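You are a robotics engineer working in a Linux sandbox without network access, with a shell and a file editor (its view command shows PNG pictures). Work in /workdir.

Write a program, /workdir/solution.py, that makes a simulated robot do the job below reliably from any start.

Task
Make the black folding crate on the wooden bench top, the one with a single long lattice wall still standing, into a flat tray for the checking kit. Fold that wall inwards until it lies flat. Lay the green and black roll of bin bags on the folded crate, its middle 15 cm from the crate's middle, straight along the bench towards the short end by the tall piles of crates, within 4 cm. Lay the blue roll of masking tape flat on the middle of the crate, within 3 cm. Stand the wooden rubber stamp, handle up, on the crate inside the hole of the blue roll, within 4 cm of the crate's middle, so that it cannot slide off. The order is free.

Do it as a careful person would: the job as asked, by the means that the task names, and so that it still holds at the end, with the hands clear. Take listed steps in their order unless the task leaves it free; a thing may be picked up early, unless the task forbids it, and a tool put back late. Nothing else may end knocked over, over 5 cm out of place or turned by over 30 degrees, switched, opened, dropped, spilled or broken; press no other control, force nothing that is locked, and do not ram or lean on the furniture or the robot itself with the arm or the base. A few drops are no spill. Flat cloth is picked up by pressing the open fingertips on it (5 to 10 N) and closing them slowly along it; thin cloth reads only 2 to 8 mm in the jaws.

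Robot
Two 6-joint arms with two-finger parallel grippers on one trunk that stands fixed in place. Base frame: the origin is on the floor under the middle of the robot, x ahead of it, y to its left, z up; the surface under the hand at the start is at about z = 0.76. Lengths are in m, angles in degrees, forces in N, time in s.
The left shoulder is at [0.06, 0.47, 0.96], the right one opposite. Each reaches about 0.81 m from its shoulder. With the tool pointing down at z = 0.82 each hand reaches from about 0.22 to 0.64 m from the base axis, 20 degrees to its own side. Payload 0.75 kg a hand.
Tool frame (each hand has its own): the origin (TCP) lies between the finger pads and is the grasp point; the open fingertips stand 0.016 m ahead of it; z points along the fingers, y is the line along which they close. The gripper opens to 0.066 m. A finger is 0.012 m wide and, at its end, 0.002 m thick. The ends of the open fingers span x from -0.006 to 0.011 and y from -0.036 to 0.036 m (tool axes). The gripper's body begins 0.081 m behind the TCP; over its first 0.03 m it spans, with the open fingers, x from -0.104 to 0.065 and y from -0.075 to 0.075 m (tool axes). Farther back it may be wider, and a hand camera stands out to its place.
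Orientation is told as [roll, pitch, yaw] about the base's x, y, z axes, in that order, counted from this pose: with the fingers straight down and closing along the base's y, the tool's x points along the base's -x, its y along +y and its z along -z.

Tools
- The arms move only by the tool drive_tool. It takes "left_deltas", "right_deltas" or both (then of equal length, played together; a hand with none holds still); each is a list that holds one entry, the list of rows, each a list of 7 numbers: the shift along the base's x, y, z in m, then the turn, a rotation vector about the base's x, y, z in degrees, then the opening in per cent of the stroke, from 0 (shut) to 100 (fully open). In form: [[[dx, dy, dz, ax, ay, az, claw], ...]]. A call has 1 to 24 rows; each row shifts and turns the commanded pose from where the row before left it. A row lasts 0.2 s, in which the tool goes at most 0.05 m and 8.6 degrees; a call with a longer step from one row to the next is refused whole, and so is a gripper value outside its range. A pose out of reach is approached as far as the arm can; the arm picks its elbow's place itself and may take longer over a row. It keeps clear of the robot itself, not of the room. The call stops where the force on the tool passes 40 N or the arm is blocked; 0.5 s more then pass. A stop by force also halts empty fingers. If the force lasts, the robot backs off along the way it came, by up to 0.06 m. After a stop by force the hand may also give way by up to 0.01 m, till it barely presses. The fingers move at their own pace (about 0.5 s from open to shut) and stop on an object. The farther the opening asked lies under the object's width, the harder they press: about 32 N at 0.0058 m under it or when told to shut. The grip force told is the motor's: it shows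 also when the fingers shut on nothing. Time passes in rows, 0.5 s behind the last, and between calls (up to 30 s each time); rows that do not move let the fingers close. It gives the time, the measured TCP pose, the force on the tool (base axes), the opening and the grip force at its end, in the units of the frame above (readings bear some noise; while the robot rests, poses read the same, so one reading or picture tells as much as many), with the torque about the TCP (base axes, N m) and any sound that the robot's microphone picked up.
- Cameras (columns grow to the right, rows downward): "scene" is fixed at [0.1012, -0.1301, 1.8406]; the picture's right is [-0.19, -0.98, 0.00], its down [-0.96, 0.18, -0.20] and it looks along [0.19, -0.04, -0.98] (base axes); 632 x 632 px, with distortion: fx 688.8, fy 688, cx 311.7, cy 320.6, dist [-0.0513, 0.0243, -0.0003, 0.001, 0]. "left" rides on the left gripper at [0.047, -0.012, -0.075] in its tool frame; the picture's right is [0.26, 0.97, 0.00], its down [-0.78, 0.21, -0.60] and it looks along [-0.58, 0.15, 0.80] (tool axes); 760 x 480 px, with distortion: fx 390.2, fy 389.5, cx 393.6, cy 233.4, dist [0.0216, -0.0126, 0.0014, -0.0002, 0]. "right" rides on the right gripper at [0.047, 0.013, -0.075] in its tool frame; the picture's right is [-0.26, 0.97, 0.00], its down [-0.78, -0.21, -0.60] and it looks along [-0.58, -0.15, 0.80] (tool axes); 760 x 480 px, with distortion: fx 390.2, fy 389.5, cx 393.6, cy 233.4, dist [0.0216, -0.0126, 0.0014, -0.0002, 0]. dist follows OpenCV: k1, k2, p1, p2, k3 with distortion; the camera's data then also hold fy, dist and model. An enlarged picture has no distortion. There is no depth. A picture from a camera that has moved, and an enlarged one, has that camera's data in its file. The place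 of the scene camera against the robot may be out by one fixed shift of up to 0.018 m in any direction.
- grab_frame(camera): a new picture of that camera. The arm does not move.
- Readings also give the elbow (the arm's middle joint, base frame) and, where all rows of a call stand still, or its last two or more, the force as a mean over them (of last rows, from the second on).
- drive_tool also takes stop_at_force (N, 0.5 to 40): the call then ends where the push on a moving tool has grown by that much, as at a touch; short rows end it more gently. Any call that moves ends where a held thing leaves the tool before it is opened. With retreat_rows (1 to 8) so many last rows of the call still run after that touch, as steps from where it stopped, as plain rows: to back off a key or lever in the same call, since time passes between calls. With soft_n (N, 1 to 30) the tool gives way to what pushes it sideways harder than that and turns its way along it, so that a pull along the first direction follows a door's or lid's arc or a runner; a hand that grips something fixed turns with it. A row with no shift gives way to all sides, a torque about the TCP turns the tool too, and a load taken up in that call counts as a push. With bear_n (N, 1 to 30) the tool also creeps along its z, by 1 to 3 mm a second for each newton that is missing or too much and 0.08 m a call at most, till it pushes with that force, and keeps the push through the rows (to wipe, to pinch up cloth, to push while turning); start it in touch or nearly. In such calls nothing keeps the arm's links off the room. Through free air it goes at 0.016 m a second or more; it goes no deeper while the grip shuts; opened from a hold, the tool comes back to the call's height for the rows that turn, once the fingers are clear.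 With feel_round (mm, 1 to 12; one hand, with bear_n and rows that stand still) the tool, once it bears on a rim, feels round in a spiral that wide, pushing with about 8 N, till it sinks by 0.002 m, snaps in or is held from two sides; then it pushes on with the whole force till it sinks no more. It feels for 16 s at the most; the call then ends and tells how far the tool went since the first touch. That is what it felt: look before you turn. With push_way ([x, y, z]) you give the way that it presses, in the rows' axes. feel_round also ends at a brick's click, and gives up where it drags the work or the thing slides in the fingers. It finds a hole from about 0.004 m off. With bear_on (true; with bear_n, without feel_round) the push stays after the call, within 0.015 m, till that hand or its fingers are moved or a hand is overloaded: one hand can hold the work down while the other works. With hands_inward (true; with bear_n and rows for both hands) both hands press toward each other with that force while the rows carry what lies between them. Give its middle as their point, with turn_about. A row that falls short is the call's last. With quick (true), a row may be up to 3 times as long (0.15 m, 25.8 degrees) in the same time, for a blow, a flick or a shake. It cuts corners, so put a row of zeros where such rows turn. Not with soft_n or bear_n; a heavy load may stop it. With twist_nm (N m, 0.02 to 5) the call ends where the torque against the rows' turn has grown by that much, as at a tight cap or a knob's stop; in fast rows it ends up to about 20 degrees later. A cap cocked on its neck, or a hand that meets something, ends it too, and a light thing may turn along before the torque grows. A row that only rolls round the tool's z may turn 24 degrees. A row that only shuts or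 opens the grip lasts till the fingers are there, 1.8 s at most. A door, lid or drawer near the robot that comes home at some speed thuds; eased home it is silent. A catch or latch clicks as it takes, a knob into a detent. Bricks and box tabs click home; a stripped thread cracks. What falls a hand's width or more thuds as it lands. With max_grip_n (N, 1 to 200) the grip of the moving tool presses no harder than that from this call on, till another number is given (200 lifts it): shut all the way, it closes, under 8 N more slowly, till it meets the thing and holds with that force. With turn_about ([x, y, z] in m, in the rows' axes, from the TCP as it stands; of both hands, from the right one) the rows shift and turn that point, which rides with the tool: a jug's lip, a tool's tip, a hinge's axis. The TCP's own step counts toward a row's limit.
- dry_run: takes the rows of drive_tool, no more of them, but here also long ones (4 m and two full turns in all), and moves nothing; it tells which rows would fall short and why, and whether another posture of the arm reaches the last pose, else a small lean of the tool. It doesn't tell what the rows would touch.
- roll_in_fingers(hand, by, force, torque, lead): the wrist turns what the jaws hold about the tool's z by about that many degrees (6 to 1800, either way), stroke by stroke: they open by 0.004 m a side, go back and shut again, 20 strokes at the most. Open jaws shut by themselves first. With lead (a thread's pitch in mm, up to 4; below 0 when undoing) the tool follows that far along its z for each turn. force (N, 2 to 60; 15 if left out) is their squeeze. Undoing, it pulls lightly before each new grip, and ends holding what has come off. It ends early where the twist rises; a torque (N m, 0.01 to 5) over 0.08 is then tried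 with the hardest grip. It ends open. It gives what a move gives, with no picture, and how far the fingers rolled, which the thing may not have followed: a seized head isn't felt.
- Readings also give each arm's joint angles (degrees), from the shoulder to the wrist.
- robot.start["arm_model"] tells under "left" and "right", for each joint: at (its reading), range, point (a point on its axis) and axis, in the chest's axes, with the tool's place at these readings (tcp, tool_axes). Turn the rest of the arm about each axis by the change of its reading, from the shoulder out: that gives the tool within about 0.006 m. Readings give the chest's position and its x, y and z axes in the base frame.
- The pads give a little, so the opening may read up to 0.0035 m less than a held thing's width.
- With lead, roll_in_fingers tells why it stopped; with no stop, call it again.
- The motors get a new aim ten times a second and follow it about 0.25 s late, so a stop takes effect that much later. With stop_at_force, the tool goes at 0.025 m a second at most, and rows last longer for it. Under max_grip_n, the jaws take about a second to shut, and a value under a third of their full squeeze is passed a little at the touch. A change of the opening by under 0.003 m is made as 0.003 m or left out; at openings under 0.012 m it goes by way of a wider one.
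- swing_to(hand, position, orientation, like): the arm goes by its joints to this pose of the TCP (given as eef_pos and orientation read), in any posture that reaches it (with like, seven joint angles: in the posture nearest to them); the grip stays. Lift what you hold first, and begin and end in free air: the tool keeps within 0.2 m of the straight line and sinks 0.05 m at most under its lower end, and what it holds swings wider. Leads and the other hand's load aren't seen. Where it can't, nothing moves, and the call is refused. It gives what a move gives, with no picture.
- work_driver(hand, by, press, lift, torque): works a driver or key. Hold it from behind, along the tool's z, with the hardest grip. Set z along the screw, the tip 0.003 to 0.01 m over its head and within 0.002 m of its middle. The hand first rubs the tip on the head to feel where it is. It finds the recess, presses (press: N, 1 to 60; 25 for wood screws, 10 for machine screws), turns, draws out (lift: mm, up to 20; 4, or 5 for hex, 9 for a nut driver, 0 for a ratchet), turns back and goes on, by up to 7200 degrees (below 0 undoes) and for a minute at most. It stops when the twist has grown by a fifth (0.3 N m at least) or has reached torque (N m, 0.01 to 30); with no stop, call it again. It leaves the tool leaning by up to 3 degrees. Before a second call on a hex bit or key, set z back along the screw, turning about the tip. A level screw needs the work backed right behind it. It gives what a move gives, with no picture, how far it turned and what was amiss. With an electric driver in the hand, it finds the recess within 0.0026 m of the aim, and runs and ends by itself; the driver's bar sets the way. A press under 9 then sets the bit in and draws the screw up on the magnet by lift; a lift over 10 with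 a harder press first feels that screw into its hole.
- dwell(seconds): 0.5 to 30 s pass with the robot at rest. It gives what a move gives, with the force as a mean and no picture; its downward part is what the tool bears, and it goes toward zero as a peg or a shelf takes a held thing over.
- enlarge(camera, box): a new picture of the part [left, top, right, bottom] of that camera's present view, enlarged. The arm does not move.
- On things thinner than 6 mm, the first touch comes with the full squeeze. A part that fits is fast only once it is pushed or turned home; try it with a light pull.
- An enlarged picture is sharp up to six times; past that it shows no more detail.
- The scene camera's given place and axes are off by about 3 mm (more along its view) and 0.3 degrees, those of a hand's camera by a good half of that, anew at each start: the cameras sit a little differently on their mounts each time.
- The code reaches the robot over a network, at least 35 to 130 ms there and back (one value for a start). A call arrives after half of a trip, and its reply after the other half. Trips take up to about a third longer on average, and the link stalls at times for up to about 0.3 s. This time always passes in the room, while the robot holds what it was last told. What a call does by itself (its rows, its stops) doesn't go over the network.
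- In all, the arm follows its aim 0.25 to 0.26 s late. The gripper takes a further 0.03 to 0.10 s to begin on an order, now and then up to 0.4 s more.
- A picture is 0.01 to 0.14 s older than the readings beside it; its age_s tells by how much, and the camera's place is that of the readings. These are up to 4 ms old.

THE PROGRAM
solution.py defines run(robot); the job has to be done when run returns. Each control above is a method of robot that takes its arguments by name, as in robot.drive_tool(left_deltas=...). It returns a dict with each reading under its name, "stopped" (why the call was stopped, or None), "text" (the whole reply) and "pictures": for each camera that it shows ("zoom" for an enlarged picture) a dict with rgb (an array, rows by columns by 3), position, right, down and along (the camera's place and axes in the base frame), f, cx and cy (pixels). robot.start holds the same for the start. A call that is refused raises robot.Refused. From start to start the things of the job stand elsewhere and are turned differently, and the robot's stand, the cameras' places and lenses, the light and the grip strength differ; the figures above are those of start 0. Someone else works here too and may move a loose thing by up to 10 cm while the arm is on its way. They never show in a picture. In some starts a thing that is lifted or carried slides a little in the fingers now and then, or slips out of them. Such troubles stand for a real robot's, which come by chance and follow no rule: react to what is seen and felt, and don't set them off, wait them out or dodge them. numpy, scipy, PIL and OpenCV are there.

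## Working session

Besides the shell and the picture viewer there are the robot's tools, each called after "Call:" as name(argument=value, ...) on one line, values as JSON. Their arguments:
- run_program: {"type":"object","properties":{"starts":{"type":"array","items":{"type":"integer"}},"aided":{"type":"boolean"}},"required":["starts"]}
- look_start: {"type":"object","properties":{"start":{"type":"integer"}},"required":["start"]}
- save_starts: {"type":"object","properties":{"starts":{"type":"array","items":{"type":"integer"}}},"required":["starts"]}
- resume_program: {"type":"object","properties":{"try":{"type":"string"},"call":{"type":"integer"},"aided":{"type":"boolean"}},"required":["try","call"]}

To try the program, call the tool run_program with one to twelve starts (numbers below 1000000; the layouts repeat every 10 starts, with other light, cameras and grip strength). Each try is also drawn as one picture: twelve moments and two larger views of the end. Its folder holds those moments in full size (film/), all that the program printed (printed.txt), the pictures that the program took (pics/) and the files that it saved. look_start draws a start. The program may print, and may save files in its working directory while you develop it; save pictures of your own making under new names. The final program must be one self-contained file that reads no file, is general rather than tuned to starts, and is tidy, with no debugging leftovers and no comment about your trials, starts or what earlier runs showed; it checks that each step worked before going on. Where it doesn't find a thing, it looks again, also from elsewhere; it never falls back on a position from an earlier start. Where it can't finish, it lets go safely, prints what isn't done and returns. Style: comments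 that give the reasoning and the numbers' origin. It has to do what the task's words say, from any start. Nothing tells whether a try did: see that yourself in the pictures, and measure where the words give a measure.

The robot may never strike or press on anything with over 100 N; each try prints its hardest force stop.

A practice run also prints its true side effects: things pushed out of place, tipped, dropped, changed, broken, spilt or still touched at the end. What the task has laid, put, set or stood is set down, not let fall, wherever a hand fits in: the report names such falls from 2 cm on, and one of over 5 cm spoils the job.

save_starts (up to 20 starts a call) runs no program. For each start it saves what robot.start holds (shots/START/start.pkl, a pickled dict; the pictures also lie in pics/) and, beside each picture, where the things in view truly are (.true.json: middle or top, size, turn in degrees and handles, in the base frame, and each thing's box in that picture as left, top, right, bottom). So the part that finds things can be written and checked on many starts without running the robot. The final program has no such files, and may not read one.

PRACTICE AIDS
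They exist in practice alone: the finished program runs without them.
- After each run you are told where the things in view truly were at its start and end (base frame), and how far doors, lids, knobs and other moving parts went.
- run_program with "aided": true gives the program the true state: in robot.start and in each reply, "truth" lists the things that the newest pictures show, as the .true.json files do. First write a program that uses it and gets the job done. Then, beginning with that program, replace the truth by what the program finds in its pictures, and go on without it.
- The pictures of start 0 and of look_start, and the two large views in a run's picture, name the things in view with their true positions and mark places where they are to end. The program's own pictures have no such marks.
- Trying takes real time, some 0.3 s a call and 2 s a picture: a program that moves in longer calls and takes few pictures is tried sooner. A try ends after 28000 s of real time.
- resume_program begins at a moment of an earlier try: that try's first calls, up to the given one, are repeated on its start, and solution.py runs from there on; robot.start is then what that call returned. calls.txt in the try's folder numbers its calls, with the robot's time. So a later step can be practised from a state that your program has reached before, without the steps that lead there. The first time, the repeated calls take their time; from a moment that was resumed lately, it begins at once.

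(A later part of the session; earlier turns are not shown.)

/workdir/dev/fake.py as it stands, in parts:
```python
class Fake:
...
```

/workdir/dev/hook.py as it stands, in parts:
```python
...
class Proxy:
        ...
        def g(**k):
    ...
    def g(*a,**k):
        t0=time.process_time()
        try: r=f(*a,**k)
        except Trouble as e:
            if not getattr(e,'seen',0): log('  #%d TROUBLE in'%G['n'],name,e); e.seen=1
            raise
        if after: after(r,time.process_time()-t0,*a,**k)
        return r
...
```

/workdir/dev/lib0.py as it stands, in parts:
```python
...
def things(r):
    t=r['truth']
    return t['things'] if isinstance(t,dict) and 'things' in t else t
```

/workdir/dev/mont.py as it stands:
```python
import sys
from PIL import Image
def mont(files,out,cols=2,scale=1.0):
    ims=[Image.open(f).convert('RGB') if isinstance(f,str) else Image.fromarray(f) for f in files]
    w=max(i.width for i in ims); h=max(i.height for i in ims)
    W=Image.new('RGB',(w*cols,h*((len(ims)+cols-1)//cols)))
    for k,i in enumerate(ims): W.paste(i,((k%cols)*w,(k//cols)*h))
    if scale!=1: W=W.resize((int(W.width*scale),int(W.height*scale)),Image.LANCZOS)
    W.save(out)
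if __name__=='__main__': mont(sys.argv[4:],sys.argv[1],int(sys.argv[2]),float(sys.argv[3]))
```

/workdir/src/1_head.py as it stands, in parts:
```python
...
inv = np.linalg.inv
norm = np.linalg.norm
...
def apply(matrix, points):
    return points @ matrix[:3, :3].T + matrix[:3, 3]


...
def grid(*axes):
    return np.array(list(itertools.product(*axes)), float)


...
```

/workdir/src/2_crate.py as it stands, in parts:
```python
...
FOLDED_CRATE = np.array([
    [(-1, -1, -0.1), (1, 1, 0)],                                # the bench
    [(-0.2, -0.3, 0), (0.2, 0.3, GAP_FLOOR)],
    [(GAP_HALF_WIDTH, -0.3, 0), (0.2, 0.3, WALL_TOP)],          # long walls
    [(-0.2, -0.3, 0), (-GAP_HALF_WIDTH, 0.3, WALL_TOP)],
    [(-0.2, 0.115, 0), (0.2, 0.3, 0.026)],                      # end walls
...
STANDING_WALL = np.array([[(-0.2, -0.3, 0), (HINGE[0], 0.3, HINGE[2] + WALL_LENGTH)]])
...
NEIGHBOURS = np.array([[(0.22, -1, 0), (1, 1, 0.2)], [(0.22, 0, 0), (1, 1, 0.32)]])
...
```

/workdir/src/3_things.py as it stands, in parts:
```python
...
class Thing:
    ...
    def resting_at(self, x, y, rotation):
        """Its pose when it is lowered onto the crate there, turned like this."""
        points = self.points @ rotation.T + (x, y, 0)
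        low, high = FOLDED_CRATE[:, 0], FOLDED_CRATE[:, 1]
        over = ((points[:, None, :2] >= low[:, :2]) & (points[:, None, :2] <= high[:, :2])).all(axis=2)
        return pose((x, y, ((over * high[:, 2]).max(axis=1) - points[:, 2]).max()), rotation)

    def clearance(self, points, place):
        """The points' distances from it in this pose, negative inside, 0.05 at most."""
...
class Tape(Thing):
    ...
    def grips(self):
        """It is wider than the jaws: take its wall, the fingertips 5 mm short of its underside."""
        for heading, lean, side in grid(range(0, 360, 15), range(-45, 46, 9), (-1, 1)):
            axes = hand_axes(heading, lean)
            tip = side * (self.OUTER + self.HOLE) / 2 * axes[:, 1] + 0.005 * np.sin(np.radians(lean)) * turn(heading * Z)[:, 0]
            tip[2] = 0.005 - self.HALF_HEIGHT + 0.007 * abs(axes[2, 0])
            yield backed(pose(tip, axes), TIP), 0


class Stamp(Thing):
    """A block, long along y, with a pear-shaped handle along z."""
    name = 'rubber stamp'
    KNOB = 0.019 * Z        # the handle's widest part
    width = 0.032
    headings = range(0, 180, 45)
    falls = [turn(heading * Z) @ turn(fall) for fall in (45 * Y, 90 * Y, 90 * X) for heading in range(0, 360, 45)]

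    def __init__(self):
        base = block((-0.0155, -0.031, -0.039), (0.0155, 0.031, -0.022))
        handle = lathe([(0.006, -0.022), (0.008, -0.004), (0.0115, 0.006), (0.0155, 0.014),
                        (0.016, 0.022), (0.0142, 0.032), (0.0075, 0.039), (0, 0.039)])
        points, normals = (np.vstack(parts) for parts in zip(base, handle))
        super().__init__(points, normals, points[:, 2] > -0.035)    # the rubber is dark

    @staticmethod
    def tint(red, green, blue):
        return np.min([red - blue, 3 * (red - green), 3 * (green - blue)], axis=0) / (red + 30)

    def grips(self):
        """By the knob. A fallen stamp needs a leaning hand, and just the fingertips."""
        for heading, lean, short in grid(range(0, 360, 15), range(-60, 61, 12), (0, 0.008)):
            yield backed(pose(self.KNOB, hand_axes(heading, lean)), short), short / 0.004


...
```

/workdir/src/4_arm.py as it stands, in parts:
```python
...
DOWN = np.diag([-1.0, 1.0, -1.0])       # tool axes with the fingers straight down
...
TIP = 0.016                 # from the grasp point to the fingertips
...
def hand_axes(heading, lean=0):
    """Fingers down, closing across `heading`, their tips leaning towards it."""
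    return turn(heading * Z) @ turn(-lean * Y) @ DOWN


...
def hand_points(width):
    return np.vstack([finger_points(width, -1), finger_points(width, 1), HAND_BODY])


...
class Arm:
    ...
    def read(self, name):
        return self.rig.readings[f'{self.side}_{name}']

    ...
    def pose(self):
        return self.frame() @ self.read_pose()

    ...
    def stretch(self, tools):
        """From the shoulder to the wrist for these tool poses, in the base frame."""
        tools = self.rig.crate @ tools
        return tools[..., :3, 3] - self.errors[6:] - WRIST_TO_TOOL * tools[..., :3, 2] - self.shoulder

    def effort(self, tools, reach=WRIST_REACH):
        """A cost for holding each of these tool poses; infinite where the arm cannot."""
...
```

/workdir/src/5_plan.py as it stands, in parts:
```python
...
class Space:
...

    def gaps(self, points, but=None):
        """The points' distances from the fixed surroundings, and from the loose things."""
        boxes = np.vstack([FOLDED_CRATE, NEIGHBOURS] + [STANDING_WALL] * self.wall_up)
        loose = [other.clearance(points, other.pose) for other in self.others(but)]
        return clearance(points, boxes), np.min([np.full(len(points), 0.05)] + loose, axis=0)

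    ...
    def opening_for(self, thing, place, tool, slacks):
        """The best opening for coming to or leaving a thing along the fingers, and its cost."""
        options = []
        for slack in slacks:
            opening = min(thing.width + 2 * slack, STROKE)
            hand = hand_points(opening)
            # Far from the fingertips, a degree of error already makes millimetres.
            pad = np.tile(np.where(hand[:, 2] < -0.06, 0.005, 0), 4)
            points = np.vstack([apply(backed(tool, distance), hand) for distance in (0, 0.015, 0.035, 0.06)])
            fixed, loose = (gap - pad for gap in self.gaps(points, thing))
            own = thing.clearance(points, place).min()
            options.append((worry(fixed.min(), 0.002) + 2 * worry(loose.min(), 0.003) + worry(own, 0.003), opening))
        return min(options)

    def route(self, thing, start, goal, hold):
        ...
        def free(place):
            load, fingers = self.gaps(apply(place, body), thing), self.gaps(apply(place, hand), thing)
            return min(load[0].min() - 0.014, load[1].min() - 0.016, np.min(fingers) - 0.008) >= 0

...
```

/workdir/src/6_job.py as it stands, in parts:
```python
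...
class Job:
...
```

```bash
cd /workdir && cat src/6_job.py
```

```text
# ----------------------------------------------------------------- the job

# The tall piles of crates stand off the bench's end on the robot's right.
BAGS_SPOT = np.array([0, -0.15])
TOUCH = 15      # N; joint friction alone shifts the force reading by up to 12 N


class Job:
    def __init__(self, robot):
        self.rig = Rig(robot)
        self.arms = [Arm(self.rig, 'right'), Arm(self.rig, 'left')]
        self.bags, self.stamp, self.tape = Bags(), Stamp(), Tape()
        self.space = Space([self.bags, self.stamp, self.tape])
        self.crate_found = False
        self.failed = []        # tool poses at which a grasp did not work

    # Looking

    def slots(self):
        return FAR_SLOTS if self.space.wall_up else np.vstack([FAR_SLOTS, NEAR_SLOTS])

    def scene_view(self, zoom_on=None):
        """The scene camera's picture, whole or enlarged round some points."""
        robot = self.rig.robot
        if zoom_on is None:
            view = View(robot.grab_frame(camera='scene')['pictures']['scene'])
        else:
            whole = View(robot.start['pictures']['scene'])
            pixels = whole.project(apply(self.rig.crate, zoom_on))[0].clip(0, whole.rgb.shape[1::-1])
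            box = [*map(int, pixels.min(axis=0)), *map(int, pixels.max(axis=0))]
            view = View(robot.enlarge(camera='scene', box=box)['pictures']['zoom'])
        view.pose = inv(self.rig.crate) @ view.pose
        return view

    def place_crate(self, view, slots, reach, lifts, yaws):
        """Put the crate where a view shows its slots. Gives those, or None if too few."""
        before = view.pose
        _, matched = register(view, slots, np.zeros(3), reach, lifts, yaws)
        # The things hide about 25 of the far wall's 112 slots; chance matches 20 at most.
        if (matched[:, 0] > 0).sum() < 40:
            return None
        self.rig.crate = self.rig.crate @ before @ inv(view.pose)
        return matched

    def find_crate(self):
        """Search the bench: the whole picture first, then enlarged parts of it."""
        for y, heading in itertools.product((None, 0, -0.25, 0.25), (0, -12, 12, -24, 24)):
            self.rig.crate = NOMINAL_CRATE @ pose((0, y or 0, 0), turn(heading * Z))
            view = self.scene_view(None if y is None else grid((-0.3, 0.3), (-0.45, 0.45), [WALL_TOP]))
            if self.place_crate(view, FAR_SLOTS, 0.2, spaced(-0.03, 0.03, 0.015), spaced(-6, 6, 0.75)) is not None:
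                return
        raise Trouble('The crate is not to be seen')

    def survey(self):
        """Take the arms out of the way and see how everything stands."""
        for arm in self.arms:
            self.park(arm)
        if not self.crate_found:
            self.find_crate()
        view = self.scene_view(grid((-0.24, 0.24), (-0.34, 0.34), [WALL_TOP]))
        # The crate's height is taken once; after that it can only slide.
        matched = self.place_crate(view, np.vstack([FAR_SLOTS, NEAR_SLOTS]), 0.06,
                                   [0] if self.crate_found else spaced(-0.01, 0.01, 0.005), spaced(-5, 5, 0.5))
        self.crate_found = matched is not None
        if matched is None:
            raise Trouble('The crate is not where it was')
        # The near wall's slots fall on their flat places only when it lies flat.
        self.space.wall_up = bool((matched[:, 0] < 0).sum() < 50)
        views = [view]
        doubtful = self.locate_all(views)
        # From above, a tape that rides on the stamp looks much like one that lies flat.
        if self.tape.pose is not None and norm(self.tape.pose[:2, 3]) < 0.09:
            doubtful.insert(0, self.tape)
        if doubtful and self.arms[0].sightings:
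            for y in (0, -0.17, 0.17):
                target = doubtful[0].pose[:3, 3] if doubtful[0].pose is not None else np.array([0.05, y, WALL_TOP])
                views.append(self.side_view(target))
                self.locate_all(views)
                if doubtful[0].pose is not None:
                    break

    def locate_all(self, views):
        """Find the things, the stamp last as the others may hide it. Gives the doubtful ones."""
        found, doubtful = [], []
        for thing in (self.tape, self.bags, self.stamp):
            misfit, place = locate(thing, views, found)
            if misfit > 0.35:
                place = None
            elif thing is self.tape and place[2, 2] < 0:
                place = place @ pose(rotation=DOWN)     # both its faces are alike
            thing.pose = place
            if place is not None:
                found.append(thing)
            if place is None or misfit > 0.08 or tilt(place) > 1:
                doubtful.append(thing)
        return doubtful

    def viewpoints(self, arm, heights):
        """Poses from which a hand can look at the crate, in easy reach and well clear."""
        tools = np.array([pose(place, hand_axes(heading, lean)) for *place, heading, lean in grid(
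            spaced(-0.2, 0.1, 0.05), spaced(-0.35, 0.35, 0.05), heights, range(-100, 101, 20), (0, 15))])
        return tools[np.isfinite(arm.effort(tools, 0.55))]

    def side_view(self, target):
        """Look at a point with the right hand's camera, slantwise from 0.2 m."""
        arm = self.arms[0]
        tools = self.viewpoints(arm, (0.17, 0.2))
        # The fingers leave the upper half of the picture free.
        aim = apply(inv(arm.mount), np.array([-0.07, 0, 0.11]))
        local = (inv(tools @ arm.mount) @ np.append(target, 1))[:, :3]
        for tool in tools[np.argsort(norm(local - aim, axis=1) + 0.005 * arm.effort(tools))]:
            if self.space.hand_gap(tool, STROKE) > 0.03:
                self.travel(arm, tool, STROKE)
                return arm.sight_slots(self.slots())
        raise Trouble('There is no place to look from')

    def calibrate(self, arm):
        """Sight the slots in several headings, each from where the most of them show."""
        tools = self.viewpoints(arm, (0.24, 0.29))
        lens = arm.view()
        slots = np.array([slot for slot in self.slots() if self.space.gaps(slot[None] + 0.02 * Z)[1] > 0.02])
        frame = arm.pose
        counts = []
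        for tool in tools:
            pixels, depth = lens.project(apply(frame @ inv(tool), slots))
            counts.append(((lens.lookup(lens.covered, pixels, 1) == 0) & (depth > 0.1) & (depth < 0.42)).sum())
        headings = np.degrees(np.arctan2(-tools[:, 0, 1], tools[:, 1, 1])) * -np.sign(arm.shoulder[1])
        for low, high in ((-70, -10), (-10, 30), (30, 70), (70, 110)):
            for index in np.argsort(counts)[::-1]:
                if low < headings[index] < high and self.space.hand_gap(tools[index], STROKE) > 0.03:
                    self.travel(arm, tools[index], STROKE)
                    arm.sight_slots(self.slots())
                    break
        if len(arm.sightings) < 2:
            arm.sightings.clear()
            raise Trouble(f"The {arm.side} hand's camera does not make out the crate")

    # Moving the empty hand

    def travel(self, arm, target, opening):
        corners = self.space.way(arm, target, max(opening, arm.opening))
        if corners is None:
            raise Trouble(f'The {arm.side} hand has no free way')
        arm.opening = opening
        for corner in corners:
            arm.move(corner, within=0.008)

    def park(self, arm):
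        target = inv(self.rig.crate) @ shifted(arm.parking, arm.errors[6:])
        if norm(difference(arm.pose, target)[0]) > 0.03:
            self.travel(arm, target, STROKE)

    def withdraw(self, arm):
        """Out along the fingers, the way that they came in, then up over the things."""
        arm.step_to(backed(arm.pose, 0.06), 0.01)
        arm.step_to(shifted(arm.pose, max(0.17 - arm.pose[2, 3], 0) * Z), 0.025)

    # Folding the wall

    def fold(self):
        """Turn the wall out of its catch in the jaws, then let it down on one finger."""
        arm, lean = self.arms[0], 33
        upright = hand_axes(90)
        leaning = turn(lean * Y) @ upright

        def under_edge(y, angle, depth):
            """The open hand, its lower finger reaching `depth` past the wall's free edge."""
            edge = HINGE + y * Y + turn(-angle * Y) @ (WALL_LENGTH * X)
            return pose(edge + leaning @ (0, STROKE / 2, depth - TIP), leaning)

        # The finger ends up in the gap, so it has to keep between the end walls.
        y = max((-0.05, -0.08, 0, 0.04, 0.08), key=lambda y: min(0.03, *(
            self.space.gaps(apply(backed(under_edge(y, angle, 0.01), back), hand_points(STROKE)))[1].min()
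            for angle in (0, 20) for back in (0, 0.06))))
        hinge = HINGE + y * Y
        grasp = pose(hinge + (-WALL_THICKNESS / 2, 0, WALL_LENGTH - 0.031), upright)
        self.travel(arm, backed(grasp, 0.075), STROKE)
        arm.move(grasp, 0.015, 0.0015, stop_at_force=TOUCH)
        arm.set_opening(0)
        if abs(arm.width - WALL_THICKNESS) > 0.006:
            raise Trouble('The jaws did not close on the wall')
        # A plain push slides the light crate away before the catch gives;
        # bearing down on the wall keeps the crate where it is.
        arm.drive([(0 * Z, 0 * Z)] * 6 + [(0 * Z, 1.5 * Y)] * 12, bear_n=15, turn_about=hinge)
        arm.step_to(backed(arm.pose, 0.005), 0.005)
        rest = difference(arm.pose, pose(rotation=leaning))[1][1]
        if arm.drive([(0 * Z, rest / 8 * Y)] * 8, turn_about=hinge) or arm.lost_grip():
            raise Trouble('The wall does not turn')
        # Open so that the lower finger stays put: the wall now leans on it.
        for opening in np.linspace(WALL_THICKNESS, STROKE, 5)[1:]:
            shift = (opening - max(arm.opening, WALL_THICKNESS)) / 2 * leaning[:, 1]
            arm.opening = opening
            arm.drive([(shift / 2, 0 * Z)] * 2)
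        # The last few degrees go at under 1 cm/s, so that it lands without a bang.
        for angle, depth, pace in ((52, 0.025, 0.008), (35, 0.018, 0.008), (20, 0.014, 0.008),
                                   (9, 0.012, 0.005), (4, 0.011, 0.002), (0, 0.01, 0.001)):
            if stopped := arm.step_to(under_edge(y, angle, depth), pace):
                raise Trouble(f'The right hand {stopped}')
        arm.step_to(under_edge(y, 0, 0.01) @ pose((0, -0.006, 0)), 0.001)
        arm.step_to(shifted(arm.pose, (0.008, 0, 0.003)), 0.003)
        self.withdraw(arm)

    # Moving a thing

    def goals(self, thing):
        """The poses in which the task lets a thing end, each with a cost."""
        if thing is self.bags:
            # Across the gap, so that it rests on both walls and clears the tape.
            spot, skews, ends = BAGS_SPOT, (0, -10, 10, -20, 20), (0, 180)
        elif thing is self.stamp:
            # Its block along the gap, which is then twice as wide as the block.
            spot, skews, ends = (0, 0), (0, -10, 10, -20, 20), (0, 180)
        else:
            spot, skews, ends = self.stamp.pose[:2, 3], [0], range(0, 360, 15)
        return [(thing.resting_at(*spot, turn((end + skew) * Z)), (skew / 12) ** 2) for end in ends for skew in skews]

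    def in_place(self, thing):
        """With room to spare on the task's 3 and 4 cm, and the tape round the stamp."""
        if thing.pose is None or tilt(thing.pose) > (20 if thing is self.bags else 6):
            return False
        x, y, z = thing.pose[:3, 3]
        if thing is self.bags:
            return norm((x, y) - BAGS_SPOT) < 0.025 and abs(thing.pose[0, 0]) > np.cos(np.radians(35))
        if thing is self.stamp:
            return abs(x) < 0.012 and abs(y) < 0.015
        return self.in_place(self.stamp) and norm((x, y) - self.stamp.pose[:2, 3]) < 0.01

    def spots_aside(self, thing, rotations):
        """Free places on the flat walls, off the others' goals, the nearer the cheaper."""
        spots = []
        for x, y in grid([0.105] if self.space.wall_up else [-0.105, 0.105], spaced(-0.2, 0.2, 0.04)):
            for rotation in rotations:
                place = thing.resting_at(x, y, rotation)
                points = apply(place, thing.points[::10])
                on_middle = thing is not self.stamp and norm(points[:, :2], axis=1).min() < 0.075
                on_spot = thing is not self.bags and (abs(points[:, :2] - BAGS_SPOT) < (0.11, 0.045)).all(axis=1).any()
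                if not on_middle and not on_spot and self.space.gaps(points, thing)[1].min() > 0.03:
                    spots.append((place, 10 * norm(place[:2, 3] - thing.pose[:2, 3]) + 15 * abs(y) + 10 * x))
        return spots

    def next_plan(self):
        """Take a thing to its goal if one can go; else clear the way, or get a better hold."""
        space = self.space
        waiting = [thing for thing in space.others() if not self.in_place(thing)]
        ready = [thing for thing in waiting if thing is not self.tape or self.in_place(self.stamp)]
        if space.wall_up:
            choices = [(thing, None) for thing in self.in_sweep()]
        else:
            # Too near to a waiting thing, or to its goal.
            crowding = [other for other in space.others() if any(
                other.clearance(apply(place, thing.points[::10]), other.pose).min() < 0.035
                for thing in ready if thing is not other for place in (thing.pose, self.goals(thing)[0][0]))
                and not (other is self.stamp and self.in_place(other))]
            choices = [(thing, self.goals(thing)) for thing in ready] + [(thing, None) for thing in crowding + ready]
        for thing, goals in choices:
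            goals = goals or self.spots_aside(thing, [turn(heading * Z) for heading in range(0, 360, 30)])
            if goals and (plan := make_plan(space, self.arms, thing, goals, list(thing.grips()), failed=self.failed)):
                return plan
        raise Trouble('No thing can be taken where it lies')

    def in_sweep(self):
        """The things on which the wall would come down."""
        return [thing for thing in self.space.others()
                if apply(thing.pose, thing.points)[:, 0].min() < 0.005 - GAP_HALF_WIDTH]

    def look_again(self, arm, thing, limit):
        """Refine a resting thing's pose as this hand sees it. It must be about where it was."""
        sight = Sight(arm.view(), thing, self.space.others(thing))
        lean = 1 if tilt(thing.pose) < 1 else 5
        place = fit([sight], thing.pose, (0.01, 0.01, 0.003, lean, lean, 10))
        if sight.misfit(place) > 0.3 or norm(place[:3, 3] - thing.pose[:3, 3]) > limit:
            raise Trouble(f'The {thing.name} is not where it was')
        thing.pose = place
        return sight

    def take(self, plan):
        arm, thing = plan.arm, plan.thing
        self.travel(arm, reach_out(thing.pose @ plan.hold), plan.opening)
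        self.look_again(arm, thing, 0.015)
        arm.move(backed(thing.pose @ plan.hold, 0.05), 0.02, 0.003)
        self.look_again(arm, thing, 0.008)
        self.failed.append(thing.pose @ plan.hold)
        arm.move(thing.pose @ plan.hold, 0.01, stop_at_force=TOUCH)
        self.look_again(arm, thing, 0.008)
        arm.move(thing.pose @ plan.hold, 0.01, stop_at_force=TOUCH)
        arm.set_opening(0)
        # The pads give by up to 3.5 mm.
        if not -0.007 < arm.width - thing.width < 0.005:
            raise Trouble(f'The jaws did not close on the {thing.name}')
        self.failed.pop()

    def carry(self, plan):
        """Take the held thing along its route, watching it in the fingers, and set it down."""
        arm, thing = plan.arm, plan.thing

        def seen_in_hand(sight, guess):
            # Between two flat pads it can only slide along them and swivel.
            tool = arm.pose
            place = fit([sight], tool @ guess, (0.01, 0.001, 0.015, 2, 15, 2), tool[:3, :3], resting=False)
            return inv(tool) @ place

        sight = self.look_again(arm, thing, 0.015)
        plan.hold = inv(thing.pose) @ arm.pose
        seen = seen_in_hand(sight, inv(plan.hold))
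        slides = 0
        while plan.route:
            corner = plan.route[0]
            share = 0.07 / (1e-6 + norm(corner[:2, 3] - thing.pose[:2, 3]))
            place = corner if share > 0.8 else between(thing.pose, corner, share)
            arm.move(place @ plan.hold, 0.012, 0.003)
            if arm.lost_grip():
                raise Trouble(f'The {thing.name} slipped out')
            thing.pose = arm.pose @ inv(plan.hold)
            now = seen_in_hand(Sight(arm.view(), thing, self.space.others(thing)), seen)
            # Only the change counts: the fit's own bias is the same in both pictures.
            if norm(apply(now, thing.points) - apply(seen, thing.points), axis=1).max() > 0.006:
                plan.hold, seen, slides = plan.hold @ seen @ inv(now), now, slides + 1
                thing.pose = arm.pose @ inv(plan.hold)
                self.replan(plan)
                if slides > 6:
                    raise Trouble(f'The {thing.name} keeps sliding')
            elif place is corner:
                plan.route.pop(0)
        self.set_down(plan)

    def replan(self, plan):
        """Find a new route for a held thing: to its goal if possible, else aside."""
        thing = plan.thing
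        upright = [turn(heading * Z) for heading in range(0, 360, 30)]
        for goals in ([(plan.goal, 0)], self.spots_aside(thing, upright + [thing.pose[:3, :3]])):
            if goals and (new := make_plan(self.space, [plan.arm], thing, goals, [(plan.hold, 0)], held=True)):
                plan.goal, plan.route, plan.release = new.goal, new.route, new.release
                return
        raise Trouble(f'The {thing.name} cannot be carried on')

    def set_down(self, plan):
        arm, tool = plan.arm, plan.goal @ plan.hold
        arm.move(shifted(tool, 0.006 * Z), 0.008, stop_at_force=TOUCH)
        # One step to 3 mm under the reckoned height: the soft arm (2.5 N/mm)
        # makes that a light touch. Asking again would only press harder.
        arm.step_to(shifted(tool, -0.003 * Z), 0.003)
        arm.set_opening(plan.release)
        plan.thing.pose = plan.goal
        self.withdraw(arm)

    def back_off(self):
        """After trouble: lower what a hand still holds till it touches, let go and withdraw."""
        for arm in self.arms:
            if arm.opening == 0 and not arm.lost_grip():
                arm.step_to(shifted(arm.pose, -0.08 * Z), 0.004, stop_at_force=TOUCH)
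                arm.set_opening(min(arm.width + 0.014, STROKE))
            if arm.pose[2, 3] < 0.18:
                self.withdraw(arm)

    # The whole

    def undone(self):
        steps = ['folding the wall'] * self.space.wall_up
        return steps + [f'placing the {thing.name}' for thing in self.space.things if not self.in_place(thing)]

    def advance(self):
        """Do the one next thing that the last survey calls for."""
        if not self.arms[0].sightings:
            self.calibrate(self.arms[0])
        elif self.space.wall_up and not self.in_sweep():
            self.fold()
        else:
            plan = self.next_plan()
            if not plan.arm.sightings:
                self.calibrate(plan.arm)
                return
            self.take(plan)
            self.carry(plan)


def run(robot):
    job = Job(robot)
    # Five rounds do the job when all goes well; the rest are for mishaps.
    for _ in range(24):
        try:
            job.survey()
            if not job.undone():
                print('Done: the wall lies flat and the kit is in place.')
                break
            job.advance()
        except (Trouble, robot.Refused) as trouble:
            print(f'{trouble}; looking again.')
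            job.back_off()
    else:
        print('Not done:', ', '.join(job.undone()) or 'the last check')
    for arm in job.arms:
        job.park(arm)
```

```bash
cd /workdir && cat dev/t6.py dev/fake.py dev/data.py dev/hook.py dev/build.sh
```

```text
exec(open('dev/data.py').read()); exec(open('dev/fake.py').read())
def mm(T): return '(%s|%s)'%(' '.join('%.0f'%v for v in T[:3,3]*1000),' '.join('%.0f'%v for v in Rotation.from_matrix(T[:3,:3]).as_rotvec(degrees=True)))
for s,c in ((4,(0.44,-0.139,0.76)),(5,(0.385,-0.1,0.76))):
    j=Job(Fake(pickle.load(open(f'shots/{s}/start.pkl','rb')))); j.rig.crate=pose(c); j.space.wall_up=False; j.arms[0].sightings=[1]
    for th,xy in ((j.bags,(0.12,-0.181)),(j.stamp,(0.12,0)),(j.tape,(0.105,0.15))): th.pose=th.resting_at(*xy,np.eye(3))
    while j.undone():
        t0=time.time(); p=j.next_plan(); th=p.thing
        print('%.1f'%(time.time()-t0),th.name,p.arm.side,'take',mm(th.pose@p.hold@pose(rotation=DOWN)),'d %.3f'%norm(p.arm.stretch(th.pose@p.hold)),'goal',mm(p.goal),'put',mm(p.goal@p.hold@pose(rotation=DOWN)),'open %.0f %.0f'%(p.opening*1000,p.release*1000),[mm(r) for r in p.route])
        th.pose=p.goal
class Fake:
    def __init__(s,start): s.start=start
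    def grab_frame(s,camera): return {'pictures':{camera:s.d['pic']}}
def setup(s):
    st=pickle.load(open(f'shots/{s}/start.pkl','rb')); f=Fake(st); rig=Rig(f); arm=Arm(rig,'right')
    def at(n,run=f'006_start{s}'):
        f.d=L(f'{run}/{n}'); rig.readings=f.d['st']; return f.d
    return rig,arm,at
import sys,glob,json,pickle,time,os; sys.path.insert(0,'dev')
from mont import mont
exec(''.join(open(f).read() for f in sorted(glob.glob('src/[1-%s]_*.py'%os.environ.get('N','9')))))
np.set_printoptions(precision=1,suppress=True,linewidth=170)
L=lambda n: pickle.load(open(f'runs/{n}.pkl','rb'))
def truth(d):
    T={t['name']:t for t in d['truth']}; t=T['folding crate']; c=np.array(t['centre']); c[2]=0.76
    return pose(c),T
def tpose(d,th,C):
    T={t['name']:t for t in d['truth']}
    if th.name not in T: return None
    t=T[th.name]; return inv(C)@pose(t['centre'],turn(Z*(t['yaw']+(0 if isinstance(th,Bags) else 90))))
def draw(s,place,zoom=None):
    im=s.view.rgb.copy()//2+30; im[~s.absent]=im[~s.absent]//2+np.uint8([0,0,70]); im[s.colour>0]=(120,120,0)
    px,_=s.view.project(s.shown(place))
    for u,v in px[abs(px).max(1)<2000]: cv2.circle(im,(int(u+.5),int(v+.5)),0,(255,255,255),-1)
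    if zoom:
        c=px.mean(0); im=cv2.warpAffine(im,np.array([[zoom,0,200-zoom*c[0]],[0,zoom,200-zoom*c[1]]]),(400,400),flags=cv2.INTER_NEAREST)
    return im
def scene(n,slots):
    d=L(n); C,T=truth(d); v=View(d['pic']); told=v.pose.copy(); v.pose=inv(C)@told
    r,_=register(v,slots,0*Z,0.03,spaced(-.016,.016,.008),spaced(-2,2,0.5)); return d,v,C,len(r),inv(told)


# ======================= DEV HOOK
import pickle, time, traceback, functools
np.set_printoptions(precision=1,suppress=True,linewidth=200)
_run=run; G={'n':0,'truth':{},'c0':None}
def log(*a): open('log.txt','a').write(' '.join(map(str,a))+'\n')
def mm(T): return '(%s|%s)'%(' '.join('%.0f'%v for v in T[:3,3]*1000),' '.join('%.0f'%v for v in Rotation.from_matrix(T[:3,:3]).as_rotvec(degrees=True)))
def tr(name):
    t=G['truth'].get(name); c=G['truth'].get('folding crate')
    if not t or not c: return ''
    p=turn(-(c['yaw']+90)*Z)@(np.array(t['centre'])-[*c['centre'][:2],0.76])
    return 'true(%s|yaw %d tilt %d)%s'%(' '.join('%.0f'%v for v in p*1000),t['yaw'],t['tilt'],'' if t['n']==G['n'] else '*')
class Proxy:
    def __init__(s,r): s._r=r; s.start=r.start; s.Refused=r.Refused; s._see(r.start)
    def _see(s,r):
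        for t in r.get('truth') or []:
            nm=t['name']
            if nm=='side flap': nm+='N' if t['axis'][1]<0 else 'F'
            G['truth'][nm]=dict(t,n=G['n'])
    def __getattr__(s,name):
        f=getattr(s._r,name)
        def g(**k):
            r=f(**k); G['n']+=1
            if name in('grab_frame','enlarge'):
                s._see(r); j=G['job']
                pickle.dump(dict(pic=list(r['pictures'].values())[0],truth=r.get('truth'),st={k:v for k,v in j.rig.readings.items() if k!='pictures'},crate=j.rig.crate,errors=[a.errors for a in j.arms],things=[t.pose for t in j.space.things]),open('p%03d.pkl'%G['n'],'wb'))
            else:
                h='right' if 'right_deltas' in k else 'left'
                heard=[l for l in r['text'].split('\n') if 'heard' in l]
                if r['stopped'] or heard: log('    #%d'%G['n'],'STOP',r['stopped'],heard)
                open('moves.txt','a').write('#%d %s n%d %s %s %s F%s w%s\n'%(G['n'],h[0],len(k[h+'_deltas'][0]),{a:b for a,b in k.items() if 'deltas' not in a and a!='turn_about'} or '',np.sum(k[h+'_deltas'][0],0)[:3]*1000,np.array(r[h+'_eef_pos'])*1000,r[h+'_wrist_force'],r[h+'_gripper_width']))
            return r
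        return g
def hook(cls,name,after):
    f=getattr(cls,name) if cls else globals()[name]
    @functools.wraps(f)
    def g(*a,**k):
        t0=time.process_time()
        try: r=f(*a,**k)
        except Trouble as e:
            if not getattr(e,'seen',0): log('  #%d TROUBLE in'%G['n'],name,e); e.seen=1
            raise
        if after: after(r,time.process_time()-t0,*a,**k)
        return r
    setattr(cls,name,g) if cls else globals().__setitem__(name,g)
def _survey(r,t,j):
    c=G['truth'].get('folding crate'); G['c0']=G['c0'] or c
    log('#%d t=%.0f survey cpu %.0f crate'%(G['n'],j.rig.readings['time_s'],t),mm(j.rig.crate),'wall_up',j.space.wall_up,'moved',c and (np.array(c['centre'])-G['c0']['centre'])*1000,G['truth'].get('side flapN',{}).get('now'))
    for th in j.space.things: log('   ',th.name,None if th.pose is None else mm(th.pose),'%.2f'%G.get(th.name,-1),tr(th.name),'OK' if j.in_place(th) else '')
hook(Job,'survey',_survey)
hook(None,'locate',lambda r,t,th,*a:G.__setitem__(th.name,r[0]))
hook(Arm,'sight_slots',lambda r,t,a,s:log('  #%d slots'%G['n'],mm(a.pose @ pose(rotation=DOWN)),[len(x[3]) for x in a.sightings],a.solve_errors()*1000 if a.sightings else '',a.errors[:6],a.errors[6:]*1000))
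hook(None,'make_plan',lambda p,t,sp,arms,th,*a,**k:log('  plan cpu %.1f'%t,th.name,p and (p.arm.side,'take',mm(th.pose@p.hold@pose(rotation=DOWN)),'d %.3f'%norm(p.arm.stretch(th.pose@p.hold)),'goal',mm(p.goal),'put',mm(p.goal@p.hold@pose(rotation=DOWN)),'open %.0f %.0f'%(p.opening*1000,p.release*1000),[mm(r) for r in p.route])))
def _fit(r,t,sights,place,spread,*a,**k):
    if spread[0]<0.05: log('    #%d %s'%(G['n'],'hand' if a else 'rest'),mm(r),'%.2f'%sights[0].misfit(r),tr(sights[0].thing.name))
hook(None,'fit',_fit)
for n in('fold','take','carry','set_down','calibrate','next_plan','back_off'): hook(Job,n,lambda r,t,*a,n=n:log('  #%d %s done'%(G['n'],n)) if n in('fold','take','set_down','back_off') else None)
_init=Job.__init__
def _i(s,r): _init(s,r); G['job']=s
Job.__init__=_i
def run(robot):
    try: _run(Proxy(robot))
    except Exception: log(traceback.format_exc()); raise
#!/bin/sh
cd /workdir; cat src/[0-9]_*.py > solution.py
[ "$1" = clean ] || cat dev/hook.py >> solution.py
python3 -m py_compile solution.py
```

```bash
cd /workdir && python3 - <<'E'
import json,glob
for s in range(0,10):
    t=json.load(open(glob.glob(f'shots/{s}/pics/*scene*.true.json')[0]))
    if isinstance(t,dict): t=t.get('things',t)
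    c=[x for x in t if x['name']=='folding crate'][0]['centre']
    print(s,[round(v,3) for v in c],[(x['name'][:14],round(x['centre'][0]-c[0],3),round(x['centre'][1]-c[1],3),x.get('size'),x.get('yaw')) for x in t if 0.15<x['centre'][0]-c[0]<0.6 and abs(x['centre'][1]-c[1])<0.7][:7])
E
cat > dev/t7.py <<'E'
exec(open('dev/data.py').read()); exec(open('dev/fake.py').read())
def mm(T): return '(%s|%s)'%(' '.join('%.0f'%v for v in T[:3,3]*1000),' '.join('%.0f'%v for v in Rotation.from_matrix(T[:3,:3]).as_rotvec(degrees=True)))
s,c=4,(0.44,-0.139,0.76)
j=Job(Fake(pickle.load(open(f'shots/{s}/start.pkl','rb')))); j.rig.crate=pose(c); j.space.wall_up=False; j.arms[0].sightings=[1]
for th,xy in ((j.bags,(0,-0.15)),(j.stamp,(0,0)),(j.tape,(0.105,0.15))): th.pose=th.resting_at(*xy,np.eye(3))
th=j.tape
holds=np.array([h for h,c in th.grips()])
for arm in j.arms:
    e=arm.effort(th.pose@holds); print(arm.side,np.isfinite(e).sum(),np.sort(e)[:10])
    for k in np.argsort(e)[:8]:
        tool=th.pose@holds[k]
        print(mm(tool@pose(rotation=DOWN)),e[k],'%.3f'%norm(arm.stretch(tool)),j.space.opening_for(th,th.pose,tool,(0.013,0.006)))
        hand=hand_points(0.044); pts=apply(tool,hand); print('   ',[g.min()*1000 for g in j.space.gaps(pts,th)],th.clearance(pts,th.pose).min()*1000)
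E
python3 dev/t7.py
```

```text
0 [0.432, -0.145, 0.782] [('clamshell lid', 0.348, 0.256, None, None), ('clamshell lid', 0.348, 0.256, None, None), ('clamshell lid', 0.348, 0.256, None, None), ('clamshell lid', 0.348, 0.256, None, None), ('clamshell lid', 0.348, 0.256, None, None)]
1 [0.424, -0.164, 0.782] []
2 [0.393, -0.181, 0.782] [('labelled clams', 0.329, -0.089, None, None), ('labelled clams', 0.329, -0.089, None, None), ('vegetable labe', 0.326, -0.077, [0.093, 0.07, 0.0], 93.0), ('clamshell lid', 0.337, 0.241, None, None), ('clamshell lid', 0.337, 0.241, None, None)]
3 [0.44, -0.152, 0.782] [('clamshell lid', 0.34, 0.213, None, None), ('clamshell lid', 0.34, 0.213, None, None), ('clamshell lid', 0.34, 0.213, None, None), ('clamshell lid', 0.34, 0.213, None, None), ('clamshell lid', 0.34, 0.213, None, None)]
4 [0.44, -0.139, 0.782] []
5 [0.385, -0.1, 0.782] [('clamshell lid', 0.345, 0.211, None, None), ('clamshell lid', 0.345, 0.211, None, None), ('clamshell lid', 0.345, 0.211, None, None), ('clamshell lid', 0.345, 0.211, None, None), ('clamshell lid', 0.345, 0.211, None, None)]
6 [0.397, -0.167, 0.782] [('vegetable labe', 0.21, 0.657, [0.093, 0.07, 0.0], -89.0), ('backing paper', 0.21, 0.669, None, None), ('backing paper', 0.212, 0.572, None, None), ('vegetable labe', 0.212, 0.56, [0.093, 0.07, 0.0], -89.0)]
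7 [0.426, -0.127, 0.782] []
8 [0.429, -0.148, 0.782] []
9 [0.439, -0.153, 0.782] []
right 14 [3.  3.  4.1 4.1 4.4 4.4 4.9 4.9 5.2 5.3]
(110 103 63|6 -45 14) 2.96754175247749 0.531 (np.float64(inf), 0.030000000000000002)
    [np.float64(3.5857864376269144), np.float64(35.81533772308299)] -5.135985802139325
(58 155 63|29 -38 71) 3.0011300717353144 0.532 (np.float64(inf), 0.030000000000000002)
    [np.float64(3.5857864376269144), np.float64(31.4197569060471)] -5.135985802139349
(61 168 64|19 -33 58) 4.079959340724354 0.552 (np.float64(inf), 0.030000000000000002)
    [np.float64(3.8244294954150533), np.float64(50.0)] 0.7267714836313592
(123 106 64|9 -35 29) 4.092407720377022 0.552 (np.float64(inf), 0.030000000000000002)
    [np.float64(3.8244294954150533), np.float64(44.07230104191384)] 0.6742293789726866
(111 103 64|5 -36 15) 4.395511004620261 0.553 (np.float64(inf), 0.030000000000000002)
    [np.float64(3.8244294954150533), np.float64(44.35943164434227)] 0.6438433882884672
(58 156 64|24 -31 72) 4.428968023511955 0.553 (np.float64(inf), 0.030000000000000002)
    [np.float64(3.8244294954150533), np.float64(49.47794879650044)] 0.7267714836313556
(97 103 63|0 -45 0) 4.852578306930356 0.549 (np.float64(inf), 0.030000000000000002)
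    [np.float64(3.5857864376269144), np.float64(28.159475553888324)] -5.135985802139322
(58 142 63|35 -35 85) 4.946415042823858 0.550 (np.float64(inf), 0.030000000000000002)
    [np.float64(3.5857864376269144), np.float64(28.59845532705016)] -5.135985802139344
left 27 [2.1 2.3 2.6 2.6 2.8 3.  3.3 3.3 3.5 3.6]
(110 197 63|-6 -45 -14) 2.1102515776928126 0.515 (np.float64(inf), 0.030000000000000002)
    [np.float64(3.5857864376269144), np.float64(50.0)] -5.135985802139327
(58 145 63|-29 -38 -71) 2.253614880677559 0.517 (np.float64(inf), 0.030000000000000002)
    [np.float64(3.5857864376269073), np.float64(50.0)] -5.1359858021393325
(61 132 64|-19 -33 -58) 2.5629756455059076 0.536 (np.float64(inf), 0.030000000000000002)
    [np.float64(3.8244294954150533), np.float64(50.0)] 0.7267714836313491
(123 194 64|-9 -35 -29) 2.6154101376712657 0.537 (np.float64(inf), 0.030000000000000002)
    [np.float64(3.8244294954150533), np.float64(50.0)] 0.6742293789726773
(111 197 64|-5 -36 -15) 2.785789318536088 0.537 (np.float64(inf), 0.030000000000000002)
    [np.float64(3.8244294954150533), np.float64(50.0)] 0.6438433882884622
(58 144 64|-24 -31 -72) 2.9602615250314144 0.539 (np.float64(inf), 0.030000000000000002)
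    [np.float64(3.8244294954150675), np.float64(50.0)] 0.7267714836313617
(97 197 63|0 -45 0) 3.284949984484722 0.532 (np.float64(inf), 0.030000000000000002)
    [np.float64(3.5857864376269144), np.float64(50.0)] -5.13598580213934
(67 121 64|-14 -34 -43) 3.2951412443255372 0.545 (np.float64(inf), 0.030000000000000002)
    [np.float64(3.8244294954150533), np.float64(50.0)] 0.5812306746495634
```

```bash
cd /workdir && python3 - <<'E'
import re
p='src/3_things.py'; s=open(p).read()
old=s[s.index("        for heading, lean, side in grid(range(0, 360, 15), range(-45, 46, 9), (-1, 1)):"):s.index("class Stamp")]
new='''        for heading, lean, side in grid(range(0, 360, 15), range(-42, 43, 7), (-1, 1)):
            axes = hand_axes(heading, lean)
            height = 0.005 - self.HALF_HEIGHT + 0.007 * abs(axes[2, 0]) - TIP * axes[2, 2]
            yield pose(side * (self.OUTER + self.HOLE) / 2 * axes[:, 1] + height * Z, axes), 0


'''
s=s.replace(old,new); open(p,'w').write(s)
p='src/5_plan.py'; s=open(p).read()
s=s.replace('''    def gaps(self, points, but=None):
        """The points' distances from the fixed surroundings, and from the loose things."""
        boxes = np.vstack([FOLDED_CRATE, NEIGHBOURS] + [STANDING_WALL] * self.wall_up)
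''','''    def gaps(self, points, but=None, leeway=0.0):
        """The points' distances from the fixed surroundings, and from the loose things."""
        boxes = np.vstack([FOLDED_CRATE, NEIGHBOURS + leeway * X] + [STANDING_WALL] * self.wall_up)
''')
s=s.replace('''            load, fingers = self.gaps(apply(place, body), thing), self.gaps(apply(place, hand), thing)
''','''            # A thing may well lie close to the neighbouring crates; it just must not meet them.
            load, fingers = self.gaps(apply(place, body), thing, 0.018), self.gaps(apply(place, hand), thing)
''')
open(p,'w').write(s)
E
python3 dev/t7.py | head -20; python3 dev/t6.py
```

```text
right 12 [3.4 3.4 3.8 3.9 4.4 4.4 5.2 5.2 5.3 5.4]
(64 174 64|22 -38 57) 3.4250976851193196 0.542 (np.float64(inf), 0.030000000000000002)
    [np.float64(3.6617387872822924), np.float64(50.0)] 0.8125623599543946
(128 109 64|11 -41 29) 3.432170443146718 0.542 (np.float64(inf), 0.030000000000000002)
    [np.float64(3.6617387872822924), np.float64(37.84266720677928)] 0.8125623599543996
(117 105 64|5 -42 14) 3.8363669330725885 0.544 (np.float64(inf), 0.030000000000000002)
    [np.float64(3.6617387872822924), np.float64(41.2526197188274)] 1.0176192085878473
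(60 162 64|27 -36 71) 3.871215785910212 0.545 (np.float64(inf), 0.030000000000000002)
    [np.float64(3.6617387872822924), np.float64(43.05216794629806)] 1.017619208587866
(72 183 64|16 -40 43) 4.351054498668899 0.551 (np.float64(inf), 0.030000000000000002)
    [np.float64(3.6617387872822924), np.float64(50.0)] 1.017619208587835
(138 117 64|16 -40 43) 4.407288153328242 0.552 (np.float64(inf), 0.030000000000000002)
    [np.float64(3.6617387872822924), np.float64(50.0)] 1.0176192085878526
(64 174 64|18 -32 58) 5.164403806864606 0.561 (np.float64(inf), 0.030000000000000002)
    [np.float64(3.852847127297908), np.float64(50.0)] 1.1953681246833872
(128 109 64|9 -34 29) 5.182719491983683 0.561 (np.float64(inf), 0.030000000000000002)
    [np.float64(3.852847127297908), np.float64(50.0)] 1.195368124683385
left 23 [2.3 2.5 2.7 3.  3.3 3.4 3.5 3.6 3.9 4.3]
(64 126 64|-22 -38 -57) 2.2582215605043223 0.526 (np.float64(inf), 0.030000000000000002)
    [np.float64(3.6617387872822924), np.float64(50.0)] 0.8125623599543921
0.6 roll of bin bags right take (120 -181 68|0 -10 0) d 0.493 goal (0 -150 68|0 0 0) put (0 -150 68|0 -10 0) open 66 66 ['(120 -181 85|0 0 0)', '(0 -150 85|0 0 0)']
0.3 rubber stamp right take (120 0 100|6 -23 30) d 0.525 goal (0 0 47|0 0 0) put (0 0 66|6 -23 30) open 58 52 ['(120 0 99|0 0 0)', '(0 0 99|0 0 0)']Traceback (most recent call last):
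  File "/workdir/dev/t6.py", line 7, in <module>
    t0=time.time(); p=j.next_plan(); th=p.thing
                      ~~~~~~~~~~~^^
  File "<string>", line 1148, in next_plan
Trouble: No thing can be taken where it lies
```

```bash
cd /workdir && cat >> dev/t7.py <<'E'
print()
arm=j.arms[0]; e=arm.effort(th.pose@holds); k=np.argsort(e)[6]; tool=th.pose@holds[k]
for op in (0.044,0.036,0.03):
  hand=hand_points(op); pts=apply(tool,hand); c=th.clearance(pts,th.pose)
  for i in np.argsort(c)[:3]:
    q=apply(inv(th.pose),pts[i]); print(op,hand[i]*1000,q*1000,'r %.1f'%(norm(q[:2])*1000),'%.1f'%(c[i]*1000))
E
python3 dev/t7.py | tail -9; grep -n "lean\|tape" dev/e4.py | head -30
```

```text
0.044 [ 20.4 -22.  -18.2] [-35.2 -11.   12.9] r 36.9 1.2
0.044 [ 22.3 -22.  -23.9] [-37.7 -15.2  16.4] r 40.6 4.0
0.044 [ 18.5 -22.  -12.5] [-32.8  -6.9   9.3] r 33.5 4.5
0.036 [ 20.4 -18.  -18.2] [-38.7  -9.   12.9] r 39.7 1.1
0.036 [ 18.5 -18.  -12.5] [-36.3  -4.9   9.3] r 36.6 1.8
0.036 [ 22.3 -18.  -23.9] [-41.1 -13.2  16.4] r 43.2 4.1
0.03 [ 20.4 -15.  -18.2] [-41.3  -7.5  12.9] r 42.0 0.6
0.03 [ 18.5 -15.  -12.5] [-38.9  -3.4   9.3] r 39.0 1.4
0.03 [ 16.6 -15.   -6.8] [-36.5   0.8   5.7] r 36.5 1.9
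7:        if t['name'] in('folding crate','masking tape','rubber stamp','roll of bin bags'): o.append('%s %s %d/%d'%(t['name'].split()[-1],t['centre'],t['yaw'],t['tilt']))
21:    b.go(h,[0.22,-0.60,1.10],lean(0,0)); zooms('up')
23:    b.go(h,c+[-0.05,y,1.0],lean(0,0),it=1);b.snap(h,'cal0')
24:    b.go(h,c+[-0.185,y,1.0],lean(90,0),it=2);b.snap(h,'cal1')
25:    b.go(h,c+[-0.185,y,0.897],lean(90,0),it=2); b.snap(h,'wall'); state(b,'at wall')
35:    Rf=rv([0,33,0])@lean(90,0)
43:    b.go(h,[0.25,-0.58,1.08],lean(0,0)); zooms('down')
57:        if name=='masking tape':
64:    carry('rubber stamp',lambda t:np.array(t['centre'])+[0,0,0.019],lean(35,15),c,-0.034,100,85)
65:    carry('masking tape',lambda t:np.array(t['centre'])+rv([0,0,135])@[0.047,0,0.009],lean(45,33),c,0,65,42)
66:    carry('roll of bin bags',lambda t:np.array(t['centre'])+[0,0,0.002],lean(0,10),c+[0,-0.15,0],0,100,100)
67:    b.go(h,[0.25,-0.58,1.08],lean(0,0)); zooms('end'); state(b,'end')
```

```bash
cd /workdir && python3 - <<'E'
p='src/5_plan.py'; s=open(p).read()
s=s.replace('''            own = thing.clearance(points, place).min()
''','''            # The thing itself may be brushed by the fingers' flanks, but not by their tips.
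            own = (thing.clearance(points, place) + np.tile(np.where(hand[:, 2] < 0, 0.006, 0), 4)).min()
''')
open(p,'w').write(s)
E
python3 dev/t6.py
```

```text
0.6 roll of bin bags right take (120 -181 68|0 -10 0) d 0.493 goal (0 -150 68|0 0 0) put (0 -150 68|0 -10 0) open 66 66 ['(120 -181 85|0 0 0)', '(0 -150 85|0 0 0)']
0.3 rubber stamp right take (120 0 100|6 -23 30) d 0.525 goal (0 0 47|0 0 0) put (0 0 66|6 -23 30) open 58 52 ['(120 0 99|0 0 0)', '(0 0 99|0 0 0)']
2.9 masking tape right take (128 109 64|11 -41 29) d 0.542 goal (0 0 55|0 0 -30) put (-0 -47 64|-0 -42 -0) open 44 38 ['(105 150 75|0 0 0)', '(80 115 75|0 0 -7)', '(80 115 115|0 0 -7)', '(0 0 115|0 0 -30)']
0.6 roll of bin bags right take (120 -181 68|0 -10 0) d 0.457 goal (0 -150 68|0 0 0) put (0 -150 68|0 -10 0) open 66 66 ['(120 -181 85|0 0 0)', '(0 -150 85|0 0 0)']
0.3 rubber stamp right take (120 0 100|9 -23 44) d 0.505 goal (0 0 47|0 0 0) put (0 0 66|9 -23 44) open 58 52 ['(120 0 99|0 0 0)', '(0 0 99|0 0 0)']
3.2 masking tape right take (128 109 64|11 -41 29) d 0.533 goal (0 0 55|0 0 -15) put (12 -45 64|5 -42 14) open 44 38 ['(105 150 75|0 0 0)', '(72 103 75|0 0 -5)', '(72 103 115|0 0 -5)', '(0 0 115|0 0 -15)']
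```

```bash
cd /workdir && sh dev/build.sh && echo ok
```

```text
ok
```

Call:
run_program(starts=[4], aided=true)

```text
start 4: the program ran to its end; ended at 308 s after 225 calls; force stops 0; side effects: none; picture: runs/009_start4/film.png
truly, at the start (base frame, m): side flap middle [0.255, -0.139, 0.858], turned to 90.0 degrees (shut 0.0, open 90.0); roll of bin bags middle [0.56, -0.32, 0.829], turned 0.0 degrees; folding crate middle [0.44, -0.139, 0.782], turned -90.0 degrees; masking tape middle [0.545, 0.011, 0.815], turned -90.0 degrees; rubber stamp middle [0.56, -0.139, 0.841], turned -90.0 degrees; end flap middle [0.44, 0.064, 0.777], turned to -0.0 degrees (shut 0.0, open 90.0); release bar middle [0.44, 0.003, 0.78], slid to -0.0 (shut 0.0, open 0.007); red tape scrap middle [0.561, 0.171, 0.766], its own corners [[0.587, 0.199, 0.781], [0.526, 0.154, 0.76], [0.535, 0.141, 0.76], [0.594, 0.194, 0.767]], 90% lying open; side flap middle [0.545, -0.139, 0.794], turned to -0.0 degrees (shut 0.0, open 90.0); end flap middle [0.44, -0.343, 0.777], turned to -0.0 degrees (shut 0.0, open 90.0); release bar middle [0.44, -0.281, 0.78], slid to -0.0 (shut 0.0, open 0.007); spent backing paper middle [0.575, 0.329, 0.772], its own corners [[0.541, 0.437, 0.76], [0.511, 0.31, 0.801], [0.588, 0.298, 0.805], [0.619, 0.44, 0.761]], 52% lying open
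truly, at the end (base frame, m): side flap middle [0.333, -0.139, 0.794], turned to -0.0 degrees (shut 0.0, open 90.0); roll of bin bags middle [0.445, -0.289, 0.829], turned -1.0 degrees; folding crate middle [0.438, -0.139, 0.782], turned -90.0 degrees; masking tape middle [0.435, -0.136, 0.815], turned -120.0 degrees; rubber stamp middle [0.435, -0.14, 0.807], turned -91.0 degrees; marker pen middle [0.4, 0.5, 0.769], turned 0.0 degrees; end flap middle [0.438, -0.343, 0.777], turned to -0.0 degrees (shut 0.0, open 90.0)
truly, parts that move: side flap turns from 0 (shut) to 90 (open) degrees: 90 at the start, 90 to 90 on the way, 90 at the end; end flap turns from 0 (shut) to 90 (open) degrees: -0 at the start, -0 to -0 on the way, -0 at the end; release bar slides from 0 (shut) to 7 (open) mm: -0 at the start, -0 to -0 on the way, -0 at the end; side flap turns from 0 (shut) to 90 (open) degrees: -0 at the start, -0 to -0 on the way, -0 at the end; end flap turns from 0 (shut) to 90 (open) degrees: -0 at the start, -0 to -0 on the way, -0 at the end; side flap turns from 0 (shut) to 90 (open) degrees: 90 at the start, -0 to 90 on the way, -0 at the end; end flap turns from 0 (shut) to 90 (open) degrees: -0 at the start, -0 to -0 on the way, -0 at the end; labelled clamshell lid turns from 0 (shut) to 180 (open) degrees: 180.6 at the start, 180.6 to 180.6 on the way, 180.6 at the end
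The masking tape cannot be carried on; looking again.
Done: the wall lies flat and the kit is in place.
```

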